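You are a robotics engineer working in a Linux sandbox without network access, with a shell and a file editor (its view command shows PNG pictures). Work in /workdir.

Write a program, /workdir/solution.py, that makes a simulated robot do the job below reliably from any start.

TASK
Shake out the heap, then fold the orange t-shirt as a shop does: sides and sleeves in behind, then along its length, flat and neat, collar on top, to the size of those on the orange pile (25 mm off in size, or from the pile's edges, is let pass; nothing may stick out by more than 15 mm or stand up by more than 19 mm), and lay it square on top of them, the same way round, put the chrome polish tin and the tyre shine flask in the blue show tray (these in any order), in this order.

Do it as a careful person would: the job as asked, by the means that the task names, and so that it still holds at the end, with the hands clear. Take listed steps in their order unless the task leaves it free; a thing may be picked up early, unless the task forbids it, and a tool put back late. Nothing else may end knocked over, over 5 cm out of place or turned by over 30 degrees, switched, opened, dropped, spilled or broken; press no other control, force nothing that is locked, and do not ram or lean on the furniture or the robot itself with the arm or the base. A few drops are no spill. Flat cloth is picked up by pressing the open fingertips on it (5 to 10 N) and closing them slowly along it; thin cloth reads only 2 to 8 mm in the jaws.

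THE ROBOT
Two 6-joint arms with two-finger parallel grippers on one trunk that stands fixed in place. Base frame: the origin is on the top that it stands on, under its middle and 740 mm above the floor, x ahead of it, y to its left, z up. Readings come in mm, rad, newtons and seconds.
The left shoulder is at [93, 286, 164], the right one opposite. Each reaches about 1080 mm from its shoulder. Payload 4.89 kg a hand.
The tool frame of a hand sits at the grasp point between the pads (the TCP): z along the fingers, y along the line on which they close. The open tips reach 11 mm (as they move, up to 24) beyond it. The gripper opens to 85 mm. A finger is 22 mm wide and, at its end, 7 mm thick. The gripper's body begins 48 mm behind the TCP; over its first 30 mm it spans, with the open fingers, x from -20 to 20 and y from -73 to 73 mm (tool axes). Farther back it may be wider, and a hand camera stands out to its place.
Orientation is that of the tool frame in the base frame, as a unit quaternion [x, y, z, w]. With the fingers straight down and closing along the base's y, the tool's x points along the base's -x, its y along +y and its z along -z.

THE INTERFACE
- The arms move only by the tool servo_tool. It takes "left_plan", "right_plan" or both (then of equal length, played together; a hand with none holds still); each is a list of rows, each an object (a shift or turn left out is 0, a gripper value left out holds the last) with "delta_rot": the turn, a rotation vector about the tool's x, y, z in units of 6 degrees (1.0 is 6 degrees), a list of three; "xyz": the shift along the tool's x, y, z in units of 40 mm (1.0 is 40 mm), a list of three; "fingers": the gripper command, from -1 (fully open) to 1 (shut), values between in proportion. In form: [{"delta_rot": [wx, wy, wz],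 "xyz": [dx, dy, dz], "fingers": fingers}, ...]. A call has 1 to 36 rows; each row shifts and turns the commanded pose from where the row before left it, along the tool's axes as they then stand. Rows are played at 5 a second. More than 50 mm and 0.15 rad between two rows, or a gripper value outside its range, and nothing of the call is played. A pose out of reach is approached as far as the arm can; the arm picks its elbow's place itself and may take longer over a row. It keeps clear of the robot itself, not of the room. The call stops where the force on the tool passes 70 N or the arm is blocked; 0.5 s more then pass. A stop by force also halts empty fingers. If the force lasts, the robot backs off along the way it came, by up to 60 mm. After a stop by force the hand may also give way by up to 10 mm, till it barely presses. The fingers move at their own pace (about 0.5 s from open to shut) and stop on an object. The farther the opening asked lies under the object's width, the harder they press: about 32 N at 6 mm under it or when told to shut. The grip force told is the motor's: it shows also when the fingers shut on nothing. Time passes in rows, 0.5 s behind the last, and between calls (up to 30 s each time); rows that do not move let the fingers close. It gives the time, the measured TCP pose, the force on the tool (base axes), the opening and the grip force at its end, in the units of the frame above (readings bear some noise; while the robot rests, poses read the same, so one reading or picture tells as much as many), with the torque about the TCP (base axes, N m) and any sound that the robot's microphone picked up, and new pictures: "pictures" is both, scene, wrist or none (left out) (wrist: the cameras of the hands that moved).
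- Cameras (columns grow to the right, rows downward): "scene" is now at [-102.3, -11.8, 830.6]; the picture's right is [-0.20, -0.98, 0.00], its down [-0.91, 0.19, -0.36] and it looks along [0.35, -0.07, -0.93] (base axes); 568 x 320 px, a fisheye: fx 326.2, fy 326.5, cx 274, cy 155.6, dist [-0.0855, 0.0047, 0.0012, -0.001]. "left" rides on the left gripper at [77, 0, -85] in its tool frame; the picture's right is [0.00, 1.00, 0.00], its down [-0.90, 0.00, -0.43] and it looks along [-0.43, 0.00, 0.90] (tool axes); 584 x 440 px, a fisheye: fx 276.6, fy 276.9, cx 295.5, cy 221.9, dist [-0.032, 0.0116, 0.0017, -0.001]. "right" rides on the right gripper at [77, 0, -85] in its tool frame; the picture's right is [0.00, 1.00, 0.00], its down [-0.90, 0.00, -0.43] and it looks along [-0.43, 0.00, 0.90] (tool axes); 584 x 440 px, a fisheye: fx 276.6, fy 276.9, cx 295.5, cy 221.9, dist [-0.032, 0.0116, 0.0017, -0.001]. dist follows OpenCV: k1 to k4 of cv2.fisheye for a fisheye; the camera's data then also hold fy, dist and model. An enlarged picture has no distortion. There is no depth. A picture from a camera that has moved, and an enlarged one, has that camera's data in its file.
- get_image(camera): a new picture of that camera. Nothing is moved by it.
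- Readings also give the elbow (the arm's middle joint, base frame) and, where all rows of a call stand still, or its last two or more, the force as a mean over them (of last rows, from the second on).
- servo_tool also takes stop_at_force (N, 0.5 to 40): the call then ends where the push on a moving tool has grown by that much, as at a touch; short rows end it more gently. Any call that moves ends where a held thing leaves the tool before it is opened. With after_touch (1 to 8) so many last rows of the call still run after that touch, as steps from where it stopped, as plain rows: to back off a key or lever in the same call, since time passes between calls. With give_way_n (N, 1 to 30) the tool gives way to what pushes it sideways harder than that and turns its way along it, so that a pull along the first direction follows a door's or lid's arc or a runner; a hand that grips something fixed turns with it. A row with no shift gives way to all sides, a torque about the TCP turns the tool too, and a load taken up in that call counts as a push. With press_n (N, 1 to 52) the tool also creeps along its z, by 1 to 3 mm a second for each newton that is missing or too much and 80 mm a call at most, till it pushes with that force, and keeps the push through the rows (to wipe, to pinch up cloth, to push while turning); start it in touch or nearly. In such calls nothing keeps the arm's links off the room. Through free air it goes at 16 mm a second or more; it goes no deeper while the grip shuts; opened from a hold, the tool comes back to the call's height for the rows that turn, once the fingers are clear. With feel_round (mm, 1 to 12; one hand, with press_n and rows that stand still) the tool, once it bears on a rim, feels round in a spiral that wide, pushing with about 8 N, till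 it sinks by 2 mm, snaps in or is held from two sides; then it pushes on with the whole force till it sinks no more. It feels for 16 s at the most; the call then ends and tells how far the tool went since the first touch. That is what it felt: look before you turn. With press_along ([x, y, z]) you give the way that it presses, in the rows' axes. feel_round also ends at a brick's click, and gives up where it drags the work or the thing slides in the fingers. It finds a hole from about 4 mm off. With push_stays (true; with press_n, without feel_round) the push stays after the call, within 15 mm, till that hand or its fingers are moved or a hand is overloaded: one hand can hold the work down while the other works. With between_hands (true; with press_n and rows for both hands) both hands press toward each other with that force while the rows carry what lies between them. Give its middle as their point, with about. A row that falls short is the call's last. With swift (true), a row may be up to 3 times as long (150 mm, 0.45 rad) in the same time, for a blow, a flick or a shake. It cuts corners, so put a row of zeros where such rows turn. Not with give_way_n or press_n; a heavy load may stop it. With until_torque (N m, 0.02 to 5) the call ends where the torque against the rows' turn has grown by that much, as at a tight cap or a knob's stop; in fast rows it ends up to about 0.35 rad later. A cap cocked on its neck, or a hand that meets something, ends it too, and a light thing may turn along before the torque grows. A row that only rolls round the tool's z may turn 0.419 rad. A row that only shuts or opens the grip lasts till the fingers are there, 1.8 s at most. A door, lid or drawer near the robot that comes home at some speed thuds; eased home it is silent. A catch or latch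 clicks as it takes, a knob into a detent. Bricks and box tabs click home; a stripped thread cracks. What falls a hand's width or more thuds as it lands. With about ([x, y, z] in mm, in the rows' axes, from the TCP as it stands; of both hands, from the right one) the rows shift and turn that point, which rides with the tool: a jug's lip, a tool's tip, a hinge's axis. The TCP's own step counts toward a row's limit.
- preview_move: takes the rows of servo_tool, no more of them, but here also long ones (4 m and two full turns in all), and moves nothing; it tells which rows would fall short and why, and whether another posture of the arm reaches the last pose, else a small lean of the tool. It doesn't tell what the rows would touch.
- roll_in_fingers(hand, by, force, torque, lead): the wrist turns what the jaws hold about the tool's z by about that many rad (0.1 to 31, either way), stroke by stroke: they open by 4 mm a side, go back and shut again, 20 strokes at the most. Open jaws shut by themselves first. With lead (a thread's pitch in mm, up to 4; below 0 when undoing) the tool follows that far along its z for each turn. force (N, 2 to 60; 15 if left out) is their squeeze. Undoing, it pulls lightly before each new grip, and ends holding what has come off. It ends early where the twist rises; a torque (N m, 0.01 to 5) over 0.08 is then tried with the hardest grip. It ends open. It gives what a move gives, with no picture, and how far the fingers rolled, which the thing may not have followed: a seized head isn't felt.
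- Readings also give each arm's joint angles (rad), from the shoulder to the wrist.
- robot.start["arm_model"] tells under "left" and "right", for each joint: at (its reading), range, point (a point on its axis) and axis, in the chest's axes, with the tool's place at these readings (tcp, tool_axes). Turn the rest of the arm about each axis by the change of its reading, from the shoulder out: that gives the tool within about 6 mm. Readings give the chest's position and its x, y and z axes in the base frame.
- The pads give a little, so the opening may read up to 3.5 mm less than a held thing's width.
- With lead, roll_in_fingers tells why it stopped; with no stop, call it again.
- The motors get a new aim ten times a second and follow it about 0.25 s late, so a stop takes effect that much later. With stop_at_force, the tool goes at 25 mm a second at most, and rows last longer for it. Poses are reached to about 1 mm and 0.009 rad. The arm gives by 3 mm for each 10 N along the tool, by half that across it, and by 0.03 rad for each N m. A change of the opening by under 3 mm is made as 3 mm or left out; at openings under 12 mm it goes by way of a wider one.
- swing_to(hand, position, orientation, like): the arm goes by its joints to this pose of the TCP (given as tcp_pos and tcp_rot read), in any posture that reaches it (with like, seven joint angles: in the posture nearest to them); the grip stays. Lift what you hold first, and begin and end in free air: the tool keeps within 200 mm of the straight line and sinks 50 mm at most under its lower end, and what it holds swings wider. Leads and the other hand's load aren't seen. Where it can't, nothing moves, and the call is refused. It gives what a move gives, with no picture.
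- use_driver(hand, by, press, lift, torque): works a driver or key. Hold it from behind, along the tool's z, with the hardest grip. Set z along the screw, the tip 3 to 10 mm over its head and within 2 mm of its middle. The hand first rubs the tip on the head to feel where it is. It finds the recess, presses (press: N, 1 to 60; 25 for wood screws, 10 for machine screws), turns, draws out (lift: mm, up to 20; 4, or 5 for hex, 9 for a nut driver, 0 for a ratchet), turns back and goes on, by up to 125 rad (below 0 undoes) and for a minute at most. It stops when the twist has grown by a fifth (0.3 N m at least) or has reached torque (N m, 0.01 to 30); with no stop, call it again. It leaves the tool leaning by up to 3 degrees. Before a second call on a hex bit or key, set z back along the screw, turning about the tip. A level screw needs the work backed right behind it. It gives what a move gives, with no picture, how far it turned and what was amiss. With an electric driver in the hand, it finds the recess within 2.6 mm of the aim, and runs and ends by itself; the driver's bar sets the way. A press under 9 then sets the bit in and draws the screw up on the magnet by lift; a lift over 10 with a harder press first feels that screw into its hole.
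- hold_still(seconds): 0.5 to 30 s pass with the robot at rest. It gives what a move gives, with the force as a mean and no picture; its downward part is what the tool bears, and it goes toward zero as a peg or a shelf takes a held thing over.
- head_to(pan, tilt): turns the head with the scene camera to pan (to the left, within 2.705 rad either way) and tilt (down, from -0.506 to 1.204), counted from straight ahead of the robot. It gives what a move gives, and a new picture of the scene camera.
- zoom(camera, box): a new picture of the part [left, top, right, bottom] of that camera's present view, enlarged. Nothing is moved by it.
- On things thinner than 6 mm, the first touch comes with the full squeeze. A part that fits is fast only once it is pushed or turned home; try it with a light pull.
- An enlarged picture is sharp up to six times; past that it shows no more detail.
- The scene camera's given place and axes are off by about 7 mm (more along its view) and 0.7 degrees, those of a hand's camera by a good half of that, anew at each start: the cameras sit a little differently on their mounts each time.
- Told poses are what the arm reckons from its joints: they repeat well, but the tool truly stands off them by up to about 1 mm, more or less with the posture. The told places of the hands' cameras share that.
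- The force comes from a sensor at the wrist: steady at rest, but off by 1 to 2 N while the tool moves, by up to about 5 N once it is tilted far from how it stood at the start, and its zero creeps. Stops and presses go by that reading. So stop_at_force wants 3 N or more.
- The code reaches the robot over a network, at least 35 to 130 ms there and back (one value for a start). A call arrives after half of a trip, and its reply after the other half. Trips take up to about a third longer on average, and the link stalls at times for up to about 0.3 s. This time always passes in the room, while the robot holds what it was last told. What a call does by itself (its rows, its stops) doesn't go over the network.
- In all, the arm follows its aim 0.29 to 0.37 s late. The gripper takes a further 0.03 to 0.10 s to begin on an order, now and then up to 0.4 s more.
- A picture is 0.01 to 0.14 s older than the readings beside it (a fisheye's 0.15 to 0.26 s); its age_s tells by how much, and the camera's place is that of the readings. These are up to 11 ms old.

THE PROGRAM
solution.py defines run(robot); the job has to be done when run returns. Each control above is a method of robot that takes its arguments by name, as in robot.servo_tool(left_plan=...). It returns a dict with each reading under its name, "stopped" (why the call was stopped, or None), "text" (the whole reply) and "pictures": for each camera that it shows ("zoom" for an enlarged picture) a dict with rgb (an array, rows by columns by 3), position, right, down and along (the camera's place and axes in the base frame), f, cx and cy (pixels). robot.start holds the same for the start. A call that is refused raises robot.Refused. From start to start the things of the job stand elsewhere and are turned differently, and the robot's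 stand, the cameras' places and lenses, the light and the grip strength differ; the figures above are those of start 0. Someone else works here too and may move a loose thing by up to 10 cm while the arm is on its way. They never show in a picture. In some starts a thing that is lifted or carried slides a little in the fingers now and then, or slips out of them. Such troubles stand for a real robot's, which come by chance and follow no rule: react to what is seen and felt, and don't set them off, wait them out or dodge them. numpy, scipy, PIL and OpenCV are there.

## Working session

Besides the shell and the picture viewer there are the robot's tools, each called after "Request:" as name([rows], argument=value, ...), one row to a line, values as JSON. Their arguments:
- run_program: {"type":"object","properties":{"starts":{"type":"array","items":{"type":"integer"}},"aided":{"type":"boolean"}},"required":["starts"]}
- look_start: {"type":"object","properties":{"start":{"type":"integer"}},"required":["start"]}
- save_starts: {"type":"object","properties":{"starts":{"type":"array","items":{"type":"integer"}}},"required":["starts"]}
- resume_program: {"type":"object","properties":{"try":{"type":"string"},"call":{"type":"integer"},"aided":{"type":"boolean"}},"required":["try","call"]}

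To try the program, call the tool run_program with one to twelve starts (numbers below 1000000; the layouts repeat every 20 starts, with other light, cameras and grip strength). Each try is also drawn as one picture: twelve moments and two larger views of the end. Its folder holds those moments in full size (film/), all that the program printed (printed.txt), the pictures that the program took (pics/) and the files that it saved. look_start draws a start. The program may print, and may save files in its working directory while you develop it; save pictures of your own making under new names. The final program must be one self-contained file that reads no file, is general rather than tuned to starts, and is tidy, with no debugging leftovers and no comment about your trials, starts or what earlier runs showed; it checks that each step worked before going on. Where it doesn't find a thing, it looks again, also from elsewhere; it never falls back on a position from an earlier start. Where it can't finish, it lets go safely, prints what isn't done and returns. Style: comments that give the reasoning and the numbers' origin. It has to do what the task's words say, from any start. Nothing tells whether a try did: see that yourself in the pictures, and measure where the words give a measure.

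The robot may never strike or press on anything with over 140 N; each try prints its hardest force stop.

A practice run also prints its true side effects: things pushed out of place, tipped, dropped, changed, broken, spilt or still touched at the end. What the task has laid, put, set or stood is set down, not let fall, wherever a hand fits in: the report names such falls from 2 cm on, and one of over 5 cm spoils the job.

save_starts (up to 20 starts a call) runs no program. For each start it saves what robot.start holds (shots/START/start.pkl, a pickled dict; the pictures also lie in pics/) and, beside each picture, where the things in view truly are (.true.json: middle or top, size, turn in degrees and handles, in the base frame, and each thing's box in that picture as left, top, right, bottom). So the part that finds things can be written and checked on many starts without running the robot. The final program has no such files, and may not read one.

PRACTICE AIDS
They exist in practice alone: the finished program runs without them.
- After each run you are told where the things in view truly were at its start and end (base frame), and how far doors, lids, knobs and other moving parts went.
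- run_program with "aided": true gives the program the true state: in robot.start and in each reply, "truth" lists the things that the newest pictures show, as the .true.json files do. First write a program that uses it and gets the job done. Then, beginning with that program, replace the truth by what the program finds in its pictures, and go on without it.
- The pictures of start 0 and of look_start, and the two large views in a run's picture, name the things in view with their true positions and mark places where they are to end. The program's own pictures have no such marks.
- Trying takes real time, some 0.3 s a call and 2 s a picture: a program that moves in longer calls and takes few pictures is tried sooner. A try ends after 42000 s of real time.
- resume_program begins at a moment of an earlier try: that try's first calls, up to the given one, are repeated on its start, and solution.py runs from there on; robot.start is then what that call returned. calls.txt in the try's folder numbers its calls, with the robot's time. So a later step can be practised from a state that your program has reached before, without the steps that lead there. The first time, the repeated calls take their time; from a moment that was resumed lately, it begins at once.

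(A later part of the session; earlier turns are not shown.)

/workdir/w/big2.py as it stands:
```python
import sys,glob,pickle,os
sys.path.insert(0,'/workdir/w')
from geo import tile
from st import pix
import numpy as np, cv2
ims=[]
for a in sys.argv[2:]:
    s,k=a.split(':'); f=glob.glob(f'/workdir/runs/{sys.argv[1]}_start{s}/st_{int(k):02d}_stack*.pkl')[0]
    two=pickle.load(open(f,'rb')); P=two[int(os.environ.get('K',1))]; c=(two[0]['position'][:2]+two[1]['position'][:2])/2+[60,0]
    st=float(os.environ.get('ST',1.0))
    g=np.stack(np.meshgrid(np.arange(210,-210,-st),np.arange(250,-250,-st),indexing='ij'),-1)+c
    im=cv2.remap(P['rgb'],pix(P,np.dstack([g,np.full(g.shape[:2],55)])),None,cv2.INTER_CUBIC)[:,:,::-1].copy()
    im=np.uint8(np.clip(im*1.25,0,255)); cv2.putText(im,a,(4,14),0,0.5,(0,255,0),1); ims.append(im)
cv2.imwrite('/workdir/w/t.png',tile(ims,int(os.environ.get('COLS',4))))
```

```bash
cd /workdir && cat w/p1.py
```

```text
"""Folds a heaped t-shirt onto the pile of folded ones, then puts the tin and the flask in the tray.

Lengths are in mm and angles in rad. All places are in the bench's axes: u runs along the bench,
away from the robot, v across it to the left, z up from its top.

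The shirt is handled in short actions. Each ends with the shirt lying free, and a picture from
above then decides on the next one, so a slip or a poor fold is simply met by an earlier action:

  heap -> diagonal -> face down, far side folded -> strip -> packet -> turned round -> on the pile

The right arm can't reach over the pile, so the pile is drawn closer for the last action and then
pushed back. On the pile the shirt is measured against the task's limits, and folded anew if need be.
"""
import re

import cv2
import numpy as np
from scipy.spatial.transform import Rotation

L, R = "left", "right"
DEG = np.pi / 180
UP = np.array([0.0, 0.0, 1.0])
TO_BENCH = Rotation.from_rotvec(-45 * DEG * UP)  # the robot is mounted at 45 degrees to its bench
FINGERS_DOWN = Rotation.from_quat([0, 1, 0, 0])

# The arms, from robot.start["arm_model"]: where their feet stand, the shoulder's height, the length
# of upper arm plus forearm, and the wrist's offsets (behind the TCP, sideways, along the last link).
FOOT = {L: np.array([339.0, 255.0]), R: np.array([-255.0, -339.0])}
SHOULDER_Z, ARM_LENGTH, WRIST_BACK, WRIST_SIDE, WRIST_LINK = 164, 817, 242, 134, 100
MAX_STRETCH = 0.985  # of ARM_LENGTH; the elbow's stop is just beyond
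OPEN, FINGER, FINGER_WIDTH = 85, 7, 22
WIDEST_GRIP = 53  # the tin's


class Trouble(Exception):
    """An action did not work out. The hands let go and the scene is looked at again."""


def vec(*values):
    return np.array(values, float)


def norm(a):
    return np.linalg.norm(a, axis=-1)


def unit(a):
    return a / norm(a)


def heading(angle):
    return vec(np.cos(angle), np.sin(angle))


def angle_of(d):
    return np.arctan2(d[1], d[0])


def left_of(d):
    return vec(-d[1], d[0])


def right_of(d):
    return vec(d[1], -d[0])


def wrap(angle, period=2 * np.pi):
    return (angle + period / 2) % period - period / 2


# ------------------------------------------------------------------------------------------ arms

def tip_reach(gap):
    """How far the fingertips stand beyond the TCP: they swing on 57 mm links, from 11 to 24 mm."""
    return np.sqrt(57 ** 2 - (gap / 2 - 5.5) ** 2) - 32.7


def tilt(lean):
    """The turn that makes downward fingers point towards `lean`, by as many rad as it is long."""
    return Rotation.from_rotvec([lean[1], -lean[0], 0])


class Pose:
    """A hand, told by the point between its fingertips, since that is what holds the cloth.

    yaw is the way the hand's camera faces; the jaws close across it. gap None keeps the opening.
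    """

    def __init__(self, at, z, yaw, lean=(0, 0), gap=None):
        self.at, self.z, self.yaw, self.lean, self.gap = vec(*at), z, yaw, vec(*lean), gap

    @classmethod
    def of(cls, tips, rotation, near_yaw=0):
        along = rotation.apply(UP)
        lean = along[:2] / max(norm(along[:2]), 1e-9) * np.arccos(np.clip(-along[2], -1, 1))
        facing = (tilt(lean).inv() * rotation).apply([-1, 0, 0])
        return cls(tips[:2], tips[2], near_yaw + wrap(angle_of(facing) - near_yaw), lean)

    @property
    def tips(self):
        return vec(*self.at, self.z)

    @property
    def rotation(self):
        return tilt(self.lean) * Rotation.from_rotvec(self.yaw * UP) * FINGERS_DOWN

    def but(self, **changes):
        return Pose(**{**vars(self), **changes})

    def turned(self, rotvec):
        """Turned about the fingertips."""
        return Pose.of(self.tips, Rotation.from_rotvec(rotvec) * self.rotation, self.yaw).but(gap=self.gap)

    def towards(self, other, share):
        return Pose(*(getattr(self, k) + share * (getattr(other, k) - getattr(self, k))
                      for k in ("at", "z", "yaw", "lean")))


def arm_stretch(hand, tcp, along):
    """How far the arm is stretched (1 is straight), and its wrist's distance from its foot's axis."""
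    wrist = tcp - WRIST_BACK * along - vec(*FOOT[hand], SHOULDER_Z)
    radius = norm(wrist[..., :2])
    offset = np.arcsin(WRIST_SIDE / np.maximum(radius, WRIST_SIDE))
    swing = np.arctan2(wrist[..., 1], wrist[..., 0]) + (offset if hand == L else -offset)
    side = np.stack([-np.sin(swing), np.cos(swing), 0 * swing], -1)
    link = np.cross(along, side)
    forearm_end = wrist - WRIST_LINK * link / (norm(link)[..., None] + 1e-9)
    return np.sqrt(np.maximum(norm(forearm_end) ** 2 - WRIST_SIDE ** 2, 0)) / ARM_LENGTH, radius


def within_reach(hand, pose, gap):
    """The TCP and rotation for a pose, leaned about the fingertips as little as the arm needs."""
    outward = unit(pose.at - FOOT[hand])
    angles = np.arange(-100, 101) * DEG
    turns = Rotation.from_rotvec(np.outer(angles, [outward[1], -outward[0], 0]))
    along = turns.apply(pose.rotation.apply(UP))
    tcp = pose.tips - tip_reach(gap) * along
    stretch, radius = arm_stretch(hand, tcp, along)
    # Near the bench the wrist must stay 268 mm from the foot's axis to clear the shoulder, above it 240.
    least_radius = np.interp(pose.z, [80, 180], [268, 240])
    excess = np.maximum(stretch - MAX_STRETCH, 0) * ARM_LENGTH + np.maximum(least_radius - radius, 0)
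    best = int(np.argmin(excess + np.abs(angles) + 1e3 * (along[:, 2] > 0.05)))
    return tcp[best], turns[best] * pose.rotation


def resting(hand, pose, height):
    """The pose raised or lowered till the lowest corner of its fingertips is at that height."""
    rise_x, rise_y, _ = np.abs(within_reach(hand, pose.but(z=height + 10), pose.gap)[1].as_matrix()[2])
    return pose.but(z=height + FINGER_WIDTH / 2 * rise_x + (pose.gap / 2 + FINGER) * rise_y)


class Arms:
    """Turns waypoints into rows of servo_tool, and keeps the newest readings."""

    def __init__(self, robot):
        self.robot, self.state = robot, robot.start
        self.asked = {hand: self.gap(hand) for hand in (L, R)}

    def gap(self, hand):
        return min(self.state[hand + "_grip_width"], OPEN)

    def holds(self, hand):
        """Whether something keeps the jaws apart; empty ones get within 1 of what is asked."""
        return self.gap(hand) > self.asked[hand] + 1.2

    def push(self, hand):
        """The upward force on the hand. Its zero creeps, so only differences count."""
        return self.state[hand + "_contact_force"][2]

    def tool(self, hand):
        return (TO_BENCH.apply(self.state[hand + "_tcp_pos"]),
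                TO_BENCH * Rotation.from_quat(self.state[hand + "_tcp_rot"]))

    def pose(self, hand):
        tcp, rotation = self.tool(hand)
        joints = self.state[hand + "_joint angles"]
        # The first and last joint tell on which turn the yaw is, so that no move winds the wrist up.
        rough_yaw = (joints[0] - joints[-1]) * (1 if hand == R else -1) - 45 * DEG
        return Pose.of(tcp + tip_reach(self.asked[hand]) * rotation.apply(UP), rotation, rough_yaw)

    def rows(self, ways, steps):
        """The rows for each hand, evenly paced within each leg, and the leg that each row belongs to."""
        last = {hand: self.tool(hand) for hand in ways}
        start = {hand: self.pose(hand) for hand in ways}
        gaps = dict(self.asked)
        plans, legs = {hand: [] for hand in ways}, []
        for leg, step in enumerate(steps):
            goal = {hand: way[min(leg, len(way) - 1)] for hand, way in ways.items()}
            before = dict(gaps)
            gaps.update({hand: g.gap for hand, g in goal.items() if g.gap is not None})

            def tool_at(hand, share):
                gap = before[hand] + share * (gaps[hand] - before[hand])
                return within_reach(hand, start[hand].towards(goal[hand], share), gap)

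            turn = np.clip(step / 340, 0.14, 0.42)  # just under the limits of plain and swift rows
            shares, effort = np.linspace(0, 1, 13), np.zeros(13)
            for hand in ways:
                tools = [last[hand]] + [tool_at(hand, s) for s in shares[1:]]
                for i, (a, b) in enumerate(zip(tools, tools[1:]), 1):
                    effort[i] = max(effort[i], norm(b[0] - a[0]) / step, (a[1].inv() * b[1]).magnitude() / turn, 1e-6)
            count = int(np.ceil(effort.sum()))
            for share in np.interp(np.arange(1, count + 1) / count, np.cumsum(effort) / effort.sum(), shares):
                moves = {}
                for hand in ways:
                    (p0, r0), (p1, r1) = last[hand], tool_at(hand, share)
                    moves[hand] = (p1 - p0, (r0.inv() * r1).as_rotvec(), r0)
                    last[hand] = p1, r1
                # The lean for reach can set in abruptly; such a row is cut up to stay within the limits.
                limit = 3 if step > 50 else 1
                parts = int(max(max(norm(d) / 49.5, norm(w) / 0.149) for d, w, _ in moves.values()) / limit) + 1
                for part in range(parts):
                    legs.append(leg)
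                    for hand, (shift, spin, r0) in moves.items():
                        axes = r0 * Rotation.from_rotvec(spin * part / parts)
                        row = {"xyz": (axes.inv().apply(shift) / parts / 40).tolist(),
                               "delta_rot": (spin / parts / (6 * DEG)).tolist()}
                        if goal[hand].gap is not None:
                            row["fingers"] = float(1 - 2 * goal[hand].gap / OPEN)
                        plans[hand].append(row)
            start = goal
        return plans, legs

    def move(self, ways, step=48, **options):
        """Plays the hands' lists of poses together. step is the mm per row, one for all legs or one each."""
        count = max(map(len, ways.values()))
        steps = list(np.broadcast_to(step, count))
        plans, legs = self.rows(ways, steps)
        if max(steps) > 50:
            options["swift"] = True
        for first in range(0, len(legs), 36):
            part = {hand: plan[first:first + 36] for hand, plan in plans.items()}
            held = {hand: self.asked[hand] for hand in ways if self.holds(hand)}
            try:
                self.state = self.robot.servo_tool(**{hand + "_plan": rows for hand, rows in part.items()}, **options)
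            except self.robot.Refused as refusal:
                raise Trouble(f"a move was refused: {refusal}") from refusal
            stopped = self.state["stopped"] or ""
            remarks = " ".join([stopped] + [text for key, text in self.state.items() if "out of reach" in key])
            last_row = min(map(int, re.findall(r"rows? (\d+)", remarks)), default=None)
            for hand, rows in part.items():
                for row in rows[:last_row]:
                    self.asked[hand] = (1 - row["fingers"]) * OPEN / 2 if "fingers" in row else self.asked[hand]
            # Cloth that has only brushed the fingers is said to leave them too; then the move goes on.
            lost = any(not self.holds(hand) and self.asked[hand] <= gap for hand, gap in held.items())
            brushed = "left the tool" in stopped and not lost
            if stopped and not brushed:
                if "stop_at_force" in options:
                    return
                raise Trouble("a move was stopped: " + stopped)
            if last_row:
                # A row that falls short ends the call too. A waypoint may be skipped, the goal may not.
                leg = legs[first + last_row - 1] + (not brushed)
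                if leg < count:
                    rest = {hand: way[min(leg, len(way) - 1):] for hand, way in ways.items()}
                    return self.move(rest, steps[leg:], **{k: v for k, v in options.items() if k != "swift"})
                if any(norm(self.pose(hand).tips - way[-1].tips) > 15 for hand, way in ways.items()):
                    raise Trouble("a hand can't get to its goal")
```

```bash
cd /workdir && cat w/p2.py
```

```text
# -------------------------------------------------------------------------------------- pictures

# The shirt lying flat, measured from above: x across from its middle, y from the hem.
HALF_WIDTH, HALF_SPAN, LENGTH = 229, 352, 667  # to the side seam, to the sleeve's tip, to the collar's points
COLLAR_WIDTH, NECK_DEPTH = 152, 23  # between the collar's points
# The sizes of the other things.
PILE_WIDTH, PILE_LENGTH, PILE_TOP = 286, 372, 39
FOLD_X, FOLDED_THICKNESS = PILE_WIDTH / 2, PILE_TOP / 2
TRAY_TOP, BOARD_TOP = 30, 10
TIN_WIDTH, TIN_HEIGHT = 52, 36
FLASK_WIDTH, FLASK_DEPTH, FLASK_SHOULDER, FLASK_HEIGHT = 44, 30, 85, 103


class Box:
    """A rectangle on the bench. `axis` runs along its length."""

    def __init__(self, middle, axis, width, length):
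        self.middle, self.axis, self.width, self.length = middle, axis, width, length
        self.across = right_of(axis)

    @classmethod
    def around(cls, points):
        middle, (a, b), degrees = cv2.minAreaRect(points.astype(np.float32))
        axis = heading(degrees * DEG) if a > b else left_of(heading(degrees * DEG))
        return cls(vec(*middle), axis if axis[1] > 0 else -axis, min(a, b), max(a, b))

    def point(self, x, y):
        return self.middle + x * self.across + y * self.axis

    def turn_to(self, other):
        return wrap(angle_of(other.axis) - angle_of(self.axis))

    def towards(self, other, share):
        axis = heading(angle_of(self.axis) + share * self.turn_to(other))
        return Box(self.middle + share * (other.middle - self.middle), axis, self.width, self.length)

    def corners(self, margin=0):
        x, y = self.width / 2 + margin, self.length / 2 + margin
        return np.array([self.point(x, y), self.point(-x, y), self.point(-x, -y), self.point(x, -y)])

    def outside(self, points):
        """How far points lie outside; negative within."""
        d = points - self.middle
        return np.maximum(np.abs(d @ self.across) - self.width / 2, np.abs(d @ self.axis) - self.length / 2)


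class Picture:
    """An enlarged picture of a hand's camera; those have no distortion."""

    def __init__(self, picture, shift):
        self.rgb, self.f, self.centre = picture["rgb"], picture["f"], vec(picture["cx"], picture["cy"])
        self.position = TO_BENCH.apply(picture["position"]) + shift
        self.axes = TO_BENCH.apply([picture[k] for k in ("right", "down", "along")])

    def pixels(self, points):
        d = (points - self.position) @ self.axes.T
        return self.centre + self.f * d[..., :2] / np.maximum(d[..., 2:], 1)

    def seen_on(self, points, z, plane):
        """Where points at height z appear on a map of another plane."""
        eye = self.position
        return eye[:2] + (points - eye[:2]) * (eye[2] - plane) / (eye[2] - z)


class Map:
    """A picture redrawn to scale on the level plane at height z, its colours relative to the grey bench."""

    def __init__(self, picture, z, low, high, cell=1.5):
        self.picture, self.z, self.low, self.cell = picture, z, vec(*low), cell
        self.places = np.stack(np.meshgrid(*(np.arange(a, b, cell) for a, b in zip(low, high))), -1)
        pixels = picture.pixels(np.dstack([self.places, np.full(self.places.shape[:2], z)])).astype(np.float32)
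        rgb = cv2.GaussianBlur(cv2.remap(picture.rgb, pixels, None, cv2.INTER_LINEAR), (3, 3), 0) + 1.0
        whole = picture.rgb[::4, ::4].reshape(-1, 3) + 1.0
        green, blue = whole[:, 1] / whole[:, 0], whole[:, 2] / whole[:, 0]
        grey = whole[(green > 0.84) & (blue > 0.68) & (blue < 1.3) & (whole[:, 0] > 70)]
        self.rgb = rgb / (np.median(grey, 0) if len(grey) else 128)
        self.seen = rgb.sum(-1) > 4
        self.green, self.blue = self.rgb[..., 1] / self.rgb[..., 0], self.rgb[..., 2] / self.rgb[..., 0]

    def cells(self, points):
        return np.round((points - self.low) / self.cell).astype(np.int32)

    def disc(self, diameter):
        return cv2.getStructuringElement(cv2.MORPH_ELLIPSE, (int(diameter / self.cell) | 1,) * 2)

    def is_plain(self):
        return (np.abs(self.green - 1) < 0.08) & (np.abs(self.blue - 1) < 0.17) & self.seen

    def is_blue(self):
        # The tray has blue/green 1.5 and more, the caps on the robot's joints up to 1.33.
        return (self.blue > 1.8) & (self.blue > 1.42 * self.green)

    def is_green(self):
        return (self.green > 1.3) & (self.green > 1.3 * self.blue)

    def is_wood(self):
        return (self.green > 0.7) & (self.green < 0.92) & (self.blue > 0.35) & (self.blue < 0.75)

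    def is_orange(self):
        # The cloth has green/red 0.48, and 0.69 where it blurs half into the bench. Parts of the
        # wooden floor and deep shadows reach that too, so it only counts right beside plain, lit cloth.
        sure = np.uint8((self.green < 0.6) & (self.blue < 0.42) & (self.rgb[..., 0] > 0.35))
        sure = cv2.morphologyEx(sure, cv2.MORPH_OPEN, self.disc(7))
        return (self.green < 0.69) & (self.blue < 0.55) & (cv2.dilate(sure, self.disc(13)) > 0)

    def blobs(self, mask, least_area, bridge=3):
        """The patches of a mask, largest first, with holes filled and gaps up to `bridge` closed."""
        mask = cv2.morphologyEx(np.uint8(mask), cv2.MORPH_CLOSE, self.disc(bridge))
        mask = cv2.morphologyEx(mask, cv2.MORPH_OPEN, self.disc(5))
        contours, _ = cv2.findContours(mask, cv2.RETR_EXTERNAL, cv2.CHAIN_APPROX_NONE)
        contours = [c for c in contours if cv2.contourArea(c) * self.cell ** 2 > least_area]
        return [Blob(self, c) for c in sorted(contours, key=cv2.contourArea, reverse=True)]

    def hidden_by(self, box, height):
        """The cells that a thing of that height covers in this picture."""
        corners = box.corners(8)
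        seen = np.vstack([self.picture.seen_on(corners, z, self.z) for z in (0, height)])
        mask = np.zeros(self.seen.shape, np.uint8)
        return cv2.fillConvexPoly(mask, cv2.convexHull(self.cells(seen)), 1) > 0


class Blob:
    """A patch on a map."""

    def __init__(self, chart, contour):
        self.map = chart
        self.mask = cv2.drawContours(np.zeros(chart.seen.shape, np.uint8), [contour], -1, 1, -1) > 0
        self.outline = chart.low + contour[:, 0] * chart.cell
        self.points = chart.places[self.mask]
        self.middle, self.area = self.points.mean(0), len(self.points) * chart.cell ** 2
        self.box = Box.around(self.outline)
        self.fill = self.area / (self.box.width * self.box.length)

    def extreme(self, direction):
        return self.outline[np.argmax(self.outline @ direction)]

    def edge(self, start, direction):
        """Where the patch ends on the line through `start`, going along `direction`."""
        d = self.outline - start
        along = (d @ direction)[np.abs(d @ left_of(direction)) < 3]
        if not len(along):
            raise Trouble("the shirt's outline is not where it should be")
        return start + along.max() * direction

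    def inward(self, point):
        """The direction from a point of the outline into the patch."""
        return unit(self.points[norm(self.points - point) < 45].mean(0) - point)

    def print_middle(self):
        """The middle of the white print, which is on the shirt's front; None if it doesn't show."""
        white = self.mask & (self.map.green > 0.8) & (self.map.rgb[..., 1] > 0.95)
        white &= cv2.erode(np.uint8(self.mask), self.map.disc(25)) > 0
        # Its white parts cover about 5000 mm^2.
        return self.map.places[white].mean(0) if white.sum() * self.map.cell ** 2 > 2500 else None

    def walk(self, start, distance, direction):
        """The point of the outline at that distance from `start`, on the side that `direction` tells."""
        ring = self.outline[np.abs(norm(self.outline - start) - distance) < 2]
        if not len(ring):
            raise Trouble("the shirt's outline is not where it should be")
        return ring[np.argmax(ring @ direction)]

    def collar(self):
        """The middle between the collar's points and the way it faces: the hull bridges the neck there."""
        hull = cv2.convexHull(self.outline.astype(np.float32))[:, 0].astype(float)
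        found = []
        for a, b in zip(hull, np.roll(hull, 1, 0)):
            top, axis = (a + b) / 2, left_of(unit(b - a))
            axis = axis * np.sign((top - self.middle) @ axis)
            if abs(norm(b - a) - COLLAR_WIDTH) < 30 and unit(top - self.middle) @ axis > 0.9:
                found.append((abs((top - self.edge(top, axis)) @ axis - NECK_DEPTH), top, axis))
        misfit, *collar = min(found, key=lambda entry: entry[0], default=[np.inf])
        return collar if misfit < 14 else None


def bench_edges(chart):
    """v of the bench's right and left edge: the widest band in which its grey shows."""
    share = chart.is_plain()[:, np.abs(chart.places[0, :, 0] - 560) < 220].mean(1)
    ends = np.flatnonzero(np.diff(np.r_[0, share > 0.12, 0])).reshape(-1, 2)
    if not len(ends):
        raise Trouble("the bench is not in view")
    return chart.low[1] + ends[np.argmax(np.diff(ends)), :] * chart.cell


def as_diagonal(shirt):
    """Grips for lay_face_down and the shirt's axis at the first, if it lies as lay_diagonal leaves it.

    The sleeve that hung free then lies flat at the near left, its top edge running away from the robot.
    """
    corner, cuff = shirt.extreme(vec(0, -1)), shirt.extreme(vec(-1, 1))
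    if norm(shirt.outline - cuff).max() < 400:
        return None
    shoulder = shirt.walk(cuff, 250, vec(1, 1))  # that far from the sleeve's tip the side fold is to begin
    top_edge = unit(shoulder - cuff)
    axis = heading(angle_of(top_edge) + 56 * DEG)  # that edge slopes by 34 degrees
    # A flat sleeve has a straight top edge, and its cuff at right angles to that.
    bulge = (shirt.edge((cuff + shoulder) / 2, left_of(top_edge)) - cuff) @ left_of(top_edge)
    skew = unit(shirt.walk(cuff, 90, right_of(top_edge)) - cuff) @ top_edge
    sleeve_is_flat = abs(angle_of(top_edge)) < 40 * DEG and abs(bulge - 5) < 17 and abs(skew) < 0.45
    if sleeve_is_flat and 400 < norm(shoulder - corner) < 650:
        return shoulder - 20 * axis, corner + 18 * shirt.inward(corner), axis
    return None


def as_flat(shirt, top, axis):
    """The same grips on a shirt that lies either face up, if its near half is spread out."""
    across = right_of(axis)
    corner = shirt.extreme(-across - 1.5 * axis)
    side, hem = (unit(shirt.walk(corner, 150, way) - corner) for way in (axis, across))
    # With one side folded in it still covers 250000 mm^2, and its collar's middle is 705 from a hem corner.
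    if axis[1] < 0.8 or shirt.area < 215000 or not 630 < norm(top - corner) < 735 or abs(side @ hem) > 0.4:
        return None
    shoulder = shirt.edge(top - (FOLD_X - 8) * across, axis)  # the fold's loop adds 8
    return shoulder - 20 * axis, corner + 18 * shirt.inward(corner), axis


def as_half_folded(shirt, top, axis):
    """A point of the far fold, its direction, and the near sleeve's tip and hem corner, if all lie right."""
    for _ in range(2):
        fold = np.array([shirt.edge(top - y * axis, right_of(axis)) for y in np.linspace(70, 570, 9)])
        axis = unit(fold[:4].mean(0) - fold[5:].mean(0))
    across = right_of(axis)
    tip, corner = shirt.extreme(-across), shirt.extreme(-across - 1.5 * axis)
    places = (np.array([fold.mean(0), tip, corner]) - top) @ across
    if np.ptp(fold @ across) < 35 and (np.abs(places - (FOLD_X, -HALF_SPAN, -HALF_WIDTH)) < (35, 60, 70)).all():
        return fold.mean(0), axis, tip, corner
    return None


def as_folded(shirt, axis):
    """The rectangle of a shirt whose sides are folded in, and how far its outline strays from it."""
    for _ in range(2):
        along = (shirt.outline - shirt.middle) @ axis
        # The shoulders slope for the top 35 mm, and the other end's corners are rounded.
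        stations = shirt.middle + np.outer(np.linspace(along.min() + 40, along.max() - 65, 9), axis)
        sides = [np.array([shirt.edge(s, side * right_of(axis)) for s in stations]) for side in (-1, 1)]
        centres = np.mean(sides, 0)
        axis = unit(centres[5:].mean(0) - centres[:4].mean(0))
    middle, across = centres.mean(0), right_of(axis)
    bottom = np.mean([shirt.edge(middle + x * across, -axis) for x in np.linspace(-80, 80, 5)], 0) @ axis
    top = (shirt.outline @ axis).max()
    middle = middle + ((top + bottom) / 2 - middle @ axis) * axis
    box = Box(middle, axis, norm(sides[1] - sides[0]).mean(), top - bottom)
    return box, max(np.abs(box.outside(np.vstack(sides))).max(), box.outside(shirt.outline).max())


class Relief:
    """The height of the cloth around a point, over the pile's top, from two pictures taken side by side.

    Redrawn on the level at which a spot truly lies, both pictures show the same weave there.
    """

    def __init__(self, pictures, middle):
        def charts(height):
            return [Map(picture, PILE_TOP + height, middle - 280, middle + 280, 2) for picture in pictures]

        def likeness(height):
            shades = (np.log(chart.rgb.sum(-1)) for chart in charts(height))
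            a, b = (shade - cv2.GaussianBlur(shade, (0, 0), 4) for shade in shades)
            ab, aa, bb = (cv2.GaussianBlur(product, (0, 0), 3) for product in (a * b, a * a, b * b))
            return cv2.GaussianBlur(ab / np.sqrt(aa * bb + 1e-12), (0, 0), 5)

        levels = np.arange(-30, 80, 2)
        self.heights = levels[np.argmax([likeness(height) for height in levels], 0)]
        self.map, other = charts(16)  # about the height at which a folded shirt's edges bulge furthest
        cloth = self.map.blobs(self.map.is_orange() & other.is_orange(), 5e4)
        if not cloth:
            raise Trouble("the pile is not in view")
        self.cloth = cloth[0].mask
        # By the outline the two pictures see different things, so heights don't count there.
        self.inner = cv2.erode(np.uint8(self.cloth), self.map.disc(45)) > 0


class Stacked:
    """The shirt on the pile, in the pile's axes. It has the pile's colour, so it is told by its height."""

    def __init__(self, relief, pile):
        def in_pile_axes(points):
            return (points - pile.middle) @ np.transpose([pile.across, pile.axis])

        heights, inner = relief.heights, relief.inner
        raised = relief.map.blobs(relief.cloth & (heights > 6), 2e4)
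        if not raised:
            raise Trouble("the shirt is neither on the bench nor on the pile")
        self.face_up = raised[0].print_middle() is not None
        # The outermost 1 % of it is 6 to 8 wide, and 24 at the collar, whose points are too thin to show.
        self.low, self.high = np.percentile(in_pile_axes(raised[0].points), [1, 99], axis=0) + [[-6, -8], [6, 24]]
        self.size = self.high - self.low
        self.all_cloth = in_pile_axes(relief.map.places[relief.cloth])  # with what hangs down, and the pile
        self.top = np.percentile(heights[inner], 99.5)
        smooth = cv2.GaussianBlur(1.0 * heights * inner, (0, 0), 6)
        self.hump = in_pile_axes(relief.map.places[inner][np.argmax(smooth[inner])])

    def fault(self):
        """What is amiss by the task's limits, or None."""
        size = vec(PILE_WIDTH, PILE_LENGTH)
        allowed = np.clip(self.all_cloth, np.minimum(self.low, -size / 2), np.maximum(self.high, size / 2))
        faults = {"its front is not on top": not self.face_up,
                  "it is not of the pile's size": np.abs(self.size - size).max() > 25,
                  "it lies off the pile's edges": np.abs([self.low + size / 2, self.high - size / 2]).max() > 25,
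                  "a part of it sticks out": np.abs(self.all_cloth - allowed).max() > 15,
                  "it doesn't lie flat": self.top > FOLDED_THICKNESS + 19}
        return next((text for text, found in faults.items() if found), None)


def find_tray(picture, near):
    chart = Map(picture, TRAY_TOP, near - 250, near + 250)
    return next((b.box for b in chart.blobs(chart.is_blue(), 1.5e4, 9) if 110 < b.box.width < 160), None)


def find_flask(picture, near):
    """The flask's green body; only from right above does a standing one show just its shoulders.

    The axis of one that has toppled points to its black cap.
    """
    chart = Map(picture, BOARD_TOP + FLASK_SHOULDER, near - 250, near + 250, 1)
    for box in (blob.box for blob in chart.blobs(chart.is_green(), 500, 25)):
        dark = [np.sum(chart.rgb[norm(chart.places - box.point(0, end * box.length / 2)) < 14].max(-1) < 0.4)
                for end in (1, -1)]
        return Box(box.middle, box.axis if dark[0] >= dark[1] else -box.axis, box.width, box.length)
    return None


def find_tin(picture, near):
    """The tin's lid mirrors the room, so it is known by its round rim rather than by a colour."""
    chart = Map(picture, BOARD_TOP + TIN_HEIGHT, near - 250, near + 250, 1)
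    shade = cv2.GaussianBlur(np.log(chart.rgb), (0, 0), 1)
    slope_v, slope_u = np.gradient(shade, axis=(0, 1))
    rim = []
    for d in heading(np.arange(0, 360, 10) * DEG).T:
        outward, sideways = (np.abs(slope_u * a + slope_v * b).max(-1) for a, b in (d, left_of(d)))
        edge = cv2.dilate(np.clip((outward - sideways) / 0.03, 0, 1), chart.disc(3))
        rim.append(np.roll(edge, -np.round(TIN_WIDTH / 2 * d[::-1]).astype(int), (0, 1)))
    score = cv2.GaussianBlur(np.mean(rim, 0), (0, 0), 1)
    best = np.unravel_index(np.argmax(score), score.shape)
    # All of the rim has to show: the flask and the tray's corners make up as much as 0.87 of a circle.
    return Box(chart.places[best], vec(0, 1), TIN_WIDTH, TIN_WIDTH) if score[best] > 0.9 else None
```

```bash
cd /workdir && cat w/mk.py; echo ------; cat w/v27.py; echo ------; cat w/v20.py; echo -----; cat w/ed.py; ls runs | tail -30; cat runs/028_start118/printed.txt
```

```text
# mk.py vN starts... : builds the trial solution
import sys,pickle
keys={int(n):[float(x) for x in pickle.load(open(f'/workdir/shots/{n}/start.pkl','rb'))['left_tcp_pos']] for n in sys.argv[2:]}
open('/workdir/solution.py','w').write(''.join(open(f'/workdir/w/{n}.py').read() for n in('p1','p2','p3','hx','r2',sys.argv[1]))+f'KEYS = {keys}\n'); print(keys)
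------
VARIANTS = {}
def MAIN(robot):
    job = Job(robot); job.survey(); job.withdraw(above(job.pile.middle))
    try: job.put_flask_in_tray(); job.put_tin_in_tray()
    except Trouble as e: NOTES.append(str(e))
    job.put_down(); job.withdraw(OVERVIEWS[0])
------
VARIANTS = {40: dict(PUSH=0), 41: dict(PUSH=150), 42: dict(PUSH=180), 43: dict(PUSH=120), 47: dict(PUSH=60), 48: dict(PUSH=20)}
def MAIN(robot):
    job = Job(robot); job.survey(); job.withdraw(above(job.pile.middle))
    f = job.locate(find_flask, job.board.middle, 170); d = heading(PUSH * DEG); yaw = wrap(PUSH * DEG, np.pi)
    job.arms.move({R: [Pose(f.middle - 55 * d, z, yaw, gap=0) for z in (170, 88)] + [Pose(f.middle + 40 * d, z, yaw, gap=0) for z in (88, 170)]}, 30)
    snap(robot, 'toppled'); report(job)
    try: job.put_flask_in_tray(); job.put_tin_in_tray()
    except Trouble as e: NOTES.append(str(e))
    job.put_down(); job.withdraw(OVERVIEWS[0])
@around('locate')
def _(f, self, find, near, z):
    def g(picture, spot):
        r = find(picture, spot); print('   found', show(r))
        if find is find_flask: SNAP[0] += 1; cv2.imwrite('f_%02d.png' % SNAP[0], picture.rgb[:, :, ::-1])
        return r
    return f(self, g, near, z)
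-----
def sub(s,a,b):
    assert s.count(a)==1,(s.count(a),a); return s.replace(a,b)
def between(s,a,b,new):
    i=s.index(a); j=s.index(b,i); return s[:i]+new+s[j:]
026_start44
026_start49
026_start56
026_start57
026_start60
026_start63
027_start1
027_start28
027_start43
027_start44
027_start45
027_start46
027_start49
027_start51
027_start52
027_start53
027_start54
027_start55
028_start101
028_start102
028_start105
028_start107
028_start108
028_start111
028_start112
028_start113
028_start114
028_start115
028_start118
028_start119
On the pile the t-shirt measures 297 x 372 x 34 mm.
Looking again, since a move was stopped: stopped in row 8 (right hand): the held thing left the tool; the commanded pose is now the measured one
Looking again, since a move was stopped: stopped in row 15 (right hand): the held thing left the tool; the commanded pose is now the measured one
Looking again, since a move was stopped: stopped in row 8 (right hand): the held thing left the tool; the commanded pose is now the measured one
Stopped, since it could not be stood in the tray. Not done: putting the flask in the tray, putting the tin in the tray
```

```bash
cd /workdir && cat w/hx.py w/r2.py; ls runs/028_start118; tail -130 runs/028_start118/calls.txt | cut -c1-160
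```

```text
# ======================================================================== trial harness
import time, pickle, traceback
_LOG = open('log.txt', 'w'); _print = print
def print(*a, **k):
    _LOG.write(' '.join(str(x) for x in a) + '\n'); _LOG.flush()
np.set_printoptions(precision=1, suppress=True)
STARTPOS = [[523, 396], [624, 342], [548, 304], [461, 524], [495, 264], [552, 251], [520, 293], [537, 335], [575, 407], [482, 287], [529, 187], [610, 331], [543, 307], [570, 378], [497, 261], [501, 252], [502, 250], [540, 152], [526, 390], [571, 359]]
def B3(p): return TO_BENCH.apply(p)
def I(p): return np.round(p).astype(int).tolist()
class Logged:
    def __init__(s, robot):
        s.r = robot; s.start = robot.start; s.Refused = robot.Refused; s.n = 0; s.T = {}; s.log = []; s.t0 = time.time(); s.lastT = None
        for th in reversed(robot.start.get('truth') or []): s.T[th['name']] = th
    def __getattr__(s, name):
        def call(**k):
            t = time.time(); o = getattr(s.r, name)(**k); s.n += 1
            for th in reversed(o.get('truth') or []): s.T[th['name']] = th
            line = '%3d %-10s %2d wall %5.1f' % (s.n, name, len(k.get('left_plan') or k.get('right_plan') or []), time.time() - t)
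            if 'left_tcp_pos' in o:
                line += ' t=%.1f' % o['time_s']
                for h in (L, R):
                    if name == 'servo_tool' and h + '_plan' in k:
                        r = TO_BENCH * Rotation.from_quat(o[h + '_tcp_rot']); g = min(o[h + '_grip_width'], 85)
                        p = Pose.of(B3(o[h + '_tcp_pos']) + tip_reach(g) * r.apply(UP), r)
                        line += ' | %s %s y%d l%d w%.1f g%d F%s' % (h[0].upper(), p.tips, p.yaw / DEG, norm(p.lean) / DEG, g, o[h + '_gripper_force'], B3(o[h + '_contact_force']))
            print(line, (o.get('stopped') or '')[:160])
            for l in o.get('text', '').split('\n'):
                if any(w in l for w in ('reach', 'sound', 'short', 'heard')): print('      !', l[:260])
            th = s.T.get('orange t-shirt')
            if th and th != s.lastT:
                s.lastT = th; print('      T', I(B3(th['own_corners'])), I(B3(th['neck'])), th['lies_open'], th['top_z'])
            s.log.append((s.n, name, '', {a: b for a, b in o.items() if a != 'pictures'}))
            pickle.dump(s.log, open('log.pkl', 'wb'))
            return o
        return call
def show(v):
    if isinstance(v, Pose): return 'P'
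    if isinstance(v, Box): return 'Box(%s %.1fdeg %dx%d)' % (v.middle, angle_of(v.axis) / DEG - 90, v.width, v.length)
    if isinstance(v, Blob): return 'Blob(%s area %d fill %.2f)' % (show(v.box), v.area, v.fill)
    if isinstance(v, (tuple, list)): return '(' + ', '.join(map(show, v)) + ')'
    if isinstance(v, dict): return show(list(v.values()))
    return getattr(v, '__name__', None) or str(v)
def traced(f):
    def g(self, *a, **k):
        print('==', f.__name__, show(a), 'min %.1f' % ((time.time() - self.robot.t0) / 60)); r = f(self, *a, **k)
        if r is not None: print('  ->', f.__name__, show(r))
        return r
    return g
for _n in 'survey find_pile find_shirt put_down shake_out lay_diagonal far_fold_site lay_face_down fold_side slide_shirt fold_hem turn_packet slide_pile stack return_pile pat stand_up locate put_in_tray'.split():
    if hasattr(Job, _n): setattr(Job, _n, traced(getattr(Job, _n)))
def save_view(blob, name, pts=()):
    m = blob.map; im = np.ascontiguousarray(np.clip(m.rgb * 140, 0, 255).astype(np.uint8)[:, :, ::-1])
    cv2.polylines(im, [m.cells(blob.outline)], True, (0, 255, 0), 1)
    for p in pts: cv2.circle(im, tuple(int(x) for x in m.cells(p)), 3, (255, 0, 0), -1)
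    cv2.imwrite('v_%s.png' % name, im.transpose(1, 0, 2)[::-1, ::-1])
def truth_box(t): return Box(B3(t['centre'])[:2], left_of(heading(wrap((t['yaw'] - 45) * DEG, np.pi))), *t['size'][:2])
def which(robot): return int(np.argmin(norm(np.array(STARTPOS) - robot.start['left_tcp_pos'][:2])))
def report(job):
    print('shift', job.shift, 'edges', job.right_edge, job.left_edge, 'things_end %.0f lane %.0f flask_end %.0f' % (job.things_end, job.lane, job.flask_end), show(job.home))
    for n, t in job.robot.T.items():
        if t.get('size') and 'centre' in t: print('   truth', n, show(truth_box(t)), 'max u %.0f' % truth_box(t).corners()[:, 0].max())
def attempt(job, f, *a):
    try: return f(*a)
    except (Trouble, job.robot.Refused) as e:
        print('!!! TROUBLE', f.__name__, e); job.notes.append(str(e)[:60])
CURRENT = ['']; SPLITS = {}; SNAP = [0]; NOTES = []; FORCE_REDO = 0; FORCE_OFFSET = None; MINUTES = 150
class TimeUp(Exception): pass
def snap(robot, name):
    z = robot.zoom(camera='scene', box=[124, 0, 444, 320])['pictures']['zoom']; SNAP[0] += 1
    cv2.imwrite('s_%02d_%s.png' % (SNAP[0], name), z['rgb'][:, :, ::-1])
_move = Arms.move; _depth = [0]
def _split_move(self, ways, step=48, **o):
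    count = max(map(len, ways.values())); steps = list(np.broadcast_to(step, count))
    cuts = SPLITS.get(CURRENT[0], []) if count >= 8 and not _depth[0] and len(ways) == 2 and self.asked[L] < 20 else []
    _depth[0] += 1
    try:
        for a, b in zip([0] + cuts, cuts + [count]):
            _move(self, {h: w[min(a, len(w) - 1):b] for h, w in ways.items()}, steps[a:b], **o)
            if b < count: snap(self.robot, '%s%d' % (CURRENT[0], b))
    finally: _depth[0] -= 1
Arms.move = _split_move
def named(n):
    f = getattr(Job, n)
    def g(self, *a):
        CURRENT[0] = n; NOTES.append(n)
        try: return f(self, *a)
        except Trouble as e: NOTES.append('!' + str(e)[:40]); snap(self.robot, 'trouble'); raise
        finally: CURRENT[0] = ''
    g.__name__ = n; setattr(Job, n, g)
for _n in 'shake_out lay_diagonal lay_face_down fold_side fold_hem turn_packet stack pat stand_up'.split(): named(_n)
def around(n):
    def deco(g):
        f = getattr(Job, n)
        def h(self, *a, **k): return g(f, self, *a, **k)
        h.__name__ = n; setattr(Job, n, h)
    return deco
@around('take')
def _(f, self, grips, *a, **k):
    f(self, grips, *a, **k)
    if CURRENT[0] in ('stack', 'fold_hem'):
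        for h in grips: cv2.imwrite('g_%02d_%s.png' % (SNAP[0], h), self.robot.get_image(camera=h)['pictures'][h]['rgb'][:, :, ::-1])
def tell(job, name):
    T = job.robot.T; t = T.get('orange t-shirt')
    if not t: return
    p = truth_box(T['folded orange t-shirt']); f = lambda q: I([(B3(q)[:2] - p.middle) @ p.across, (B3(q)[:2] - p.middle) @ p.axis, q[2] - 39])
    print('@@', name, 'top', t['top_z'] - 39, 'centre', f(t['centre']), 'corners', sorted(map(f, t['corners']), key=lambda c: (c[1] > 0, c[0])), 'neck', f(t['neck']), 'own', [f(q) for q in t['own_corners']], 'pile err', I(job.pile.middle - p.middle), '%.1f' % (wrap(angle_of(job.pile.axis) - angle_of(p.axis)) / DEG))
@around('survey')
def _(f, self):
    f(self); report(self); JOB[:] = [self]
JOB = []
@around('find_shirt')
def _(f, self):
    shirt = f(self); last = NOTES[-1] if NOTES and NOTES[-1][0] != '!' else 'x'
    snap(self.robot, 'after_' + last)
    if shirt: save_view(shirt, '%02d_%s' % (SNAP[0], last))
    if time.time() - self.robot.t0 > MINUTES * 60: raise TimeUp
    return shirt
@around('next_action')
def _(f, self, shirt):
    collar = shirt.collar(); print('print', shirt.print_middle(), 'collar', collar)
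    if collar and shirt.fill > 0.7: box, ragged = as_folded(shirt, collar[1]); print('as_folded', show(box), '%.0f' % ragged, 'collar off %.0f' % ((collar[0] - box.middle) @ box.across))
    return f(self, shirt)
_relief = Relief.__init__
def _re(self, pictures, middle):
    SNAP[0] += 1; pickle.dump([vars(p) for p in pictures], open('st_%02d_stack.pkl' % SNAP[0], 'wb')); _relief(self, pictures, middle)
Relief.__init__ = _re
_stacked = Stacked.__init__
def _st(self, relief, pile):
    _stacked(self, relief, pile)
    print('@@ seen', SNAP[0], self.face_up, self.low, self.high, 'size', self.high - self.low, 'top', self.top, 'med', np.median(relief.heights[relief.inner]), 'hump', self.hump, self.fault())
Stacked.__init__ = _st
@around('inspect')
def _(f, self):
    s = f(self); tell(self, NOTES[-1]); return s
@around('neaten')
def _(f, self):
    global FORCE_REDO, FORCE_OFFSET
    fault = f(self); NOTES.append('=' + str(fault))
    if FORCE_REDO: FORCE_REDO -= 1; return 'forced'
    return fault
_run = run
def run(robot):
    n = min(KEYS, key=lambda k: norm(vec(*KEYS[k]) - robot.start['left_tcp_pos'])); globals().update(VARIANTS.get(n, {})); print('layout', n, VARIANTS.get(n))
    robot = Logged(robot)
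    try:
        robot.head_to(pan=0.48, tilt=0.76); globals().get('MAIN', _run)(robot); report(JOB[0]); tell(JOB[0], 'END')
    except TimeUp: NOTES.append('TIME')
    except Exception: print(traceback.format_exc()); NOTES.append('CRASH')
    _print(' '.join(NOTES))
calls.txt
film
film.png
pics
printed.txt
solution.py
148 323.1 s servo_tool
149 325.0 s servo_tool
150 326.2 s hold_still
151 326.3 s zoom
152 328.3 s servo_tool
153 330.5 s servo_tool
154 331.6 s hold_still
155 331.8 s zoom
156 334.1 s servo_tool
157 335.3 s hold_still
158 335.4 s zoom
159 336.9 s servo_tool
160 338.0 s hold_still
161 338.2 s zoom
162 340.8 s servo_tool
163 344.6 s servo_tool
164 346.2 s servo_tool
165 348.6 s servo_tool
166 350.1 s servo_tool
167 352.1 s servo_tool
168 353.2 s hold_still
169 353.3 s zoom
170 354.6 s servo_tool
171 355.8 s hold_still
172 355.9 s zoom
173 357.2 s servo_tool
174 358.4 s hold_still
175 358.5 s zoom
176 359.8 s servo_tool
177 360.9 s hold_still
178 361.1 s zoom
179 362.3 s servo_tool
180 363.5 s hold_still
181 363.6 s zoom
182 366.7 s servo_tool
183 371.9 s servo_tool
184 373.5 s servo_tool
185 377.1 s servo_tool
186 380.7 s servo_tool
187 382.2 s servo_tool
188 385.0 s servo_tool
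189 386.1 s hold_still
190 386.3 s zoom
191 389.1 s servo_tool
192 390.2 s hold_still
193 390.4 s zoom
194 392.6 s servo_tool
195 393.7 s hold_still
196 393.9 s zoom
197 398.6 s servo_tool
198 403.9 s servo_tool
199 405.5 s servo_tool
200 409.3 s servo_tool
201 410.8 s servo_tool
202 413.4 s servo_tool
203 414.6 s hold_still
204 414.7 s zoom
205 417.5 s servo_tool
206 418.7 s hold_still
207 418.8 s zoom
208 421.0 s servo_tool
209 422.2 s hold_still
210 422.3 s zoom
211 427.0 s servo_tool
212 431.5 s servo_tool
213 433.0 s servo_tool
214 435.8 s servo_tool
215 436.9 s hold_still
216 437.1 s zoom
217 439.9 s servo_tool
218 441.0 s hold_still
219 441.3 s zoom
220 443.5 s servo_tool
221 444.6 s hold_still
222 444.8 s zoom
223 446.0 s servo_tool
224 447.2 s hold_still
225 447.4 s zoom
226 449.8 s servo_tool
227 455.0 s servo_tool
228 456.6 s servo_tool
229 458.4 s servo_tool
230 461.9 s servo_tool
231 463.4 s servo_tool
232 466.3 s servo_tool
233 467.5 s hold_still
234 467.7 s zoom
235 470.4 s servo_tool
236 471.6 s hold_still
237 471.7 s zoom
238 473.9 s servo_tool
239 475.1 s hold_still
240 475.2 s zoom
241 479.9 s servo_tool
242 485.2 s servo_tool
243 486.9 s servo_tool
244 490.9 s servo_tool
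245 493.3 s servo_tool
246 494.7 s servo_tool
247 497.3 s servo_tool
248 498.5 s hold_still
249 498.6 s zoom
250 501.4 s servo_tool
251 502.6 s hold_still
252 502.7 s zoom
253 505.9 s servo_tool
254 509.2 s servo_tool
255 510.8 s servo_tool
256 513.3 s servo_tool
257 514.7 s servo_tool
258 516.5 s servo_tool
259 517.7 s hold_still
260 517.8 s zoom
261 519.3 s servo_tool
262 520.5 s hold_still
263 520.6 s zoom
264 521.9 s servo_tool
265 523.1 s hold_still
266 523.2 s zoom
267 524.5 s servo_tool
268 525.6 s hold_still
269 525.8 s zoom
270 530.4 s servo_tool
271 533.6 s servo_tool
272 535.3 s servo_tool
273 538.7 s servo_tool
274 542.1 s servo_tool
275 543.5 s servo_tool
276 544.7 s servo_tool
277 547.2 s servo_tool
```

```bash
cd /workdir && cp w/p3.py w/p3_028.py && for r in 027 026 025; do grep -h "g[23][0-9] " runs/${r}_*/log.txt | grep -o "| R [^|]* w[2-5][0-9]\.[0-9] g[23][0-9]" | grep -o "w[2-5][0-9]\.[0-9]"; done | sort | uniq -c | tr '\n' ' '; grep -n "WIDEST_GRIP" w/p*.py | head; cat w/sum.sh; ls shots | tr '\n' ' '
```

```text
     14 w43.9       3 w44.0       3 w44.2       1 w44.5       1 w44.6       2 w44.9       2 w50.7 w/p1.py:32:WIDEST_GRIP = 53  # the tin's
w/p1_023.py:30:WIDEST_GRIP = 53  # the tin's
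w/p1_023.py:234:            brushed = bool(stopped) and "left the tool" in stopped and min(map(self.gap, ways)) > WIDEST_GRIP
cd /workdir; date; N=${1:-$(ls runs | tail -1 | cut -c1-3)}; python3 w/loss.py "${N}_*"; A=""
for d in runs/${N}_*; do echo $d $(grep -oE "^@@ (stack|pat) top [0-9]+" $d/log.txt | awk '{print $4}') "|" $(awk '/== stack/{f=1} /== pat/{f=0} f' $d/log.txt | grep -oE " w[01]?[0-9]\.[0-9] " | head -4) $(grep as_folded $d/log.txt | tail -1 | cut -d']' -f2); grep "@@ seen" $d/log.txt | tail -1 | cut -c4-; grep "@@ pat" $d/log.txt | tail -1 | cut -c17-250
A="$A ${d##*start}:$(grep '@@ seen' $d/log.txt | tail -1 | cut -d' ' -f3)"; done
python3 w/hm.py $N $A >/dev/null; cp w/t.png w/t1.png; COLS=6 ST=1.5625 python3 w/big2.py $N $A
python3 -c "
import cv2,numpy as np
a,b=cv2.imread('w/t.png'),cv2.imread('w/t1.png'); w=min(a.shape[1],b.shape[1]); cv2.imwrite('w/t.png',np.vstack([a[:,:w],b[:,:w]]))"
0 1 10 11 12 13 14 15 16 17 18 19 2 26 3 33 34 35 37 39 4 40 41 42 43 44 45 46 47 48 49 5 50 51 52 53 54 55 56 57 58 59 6 60 63 7 8 9 
```

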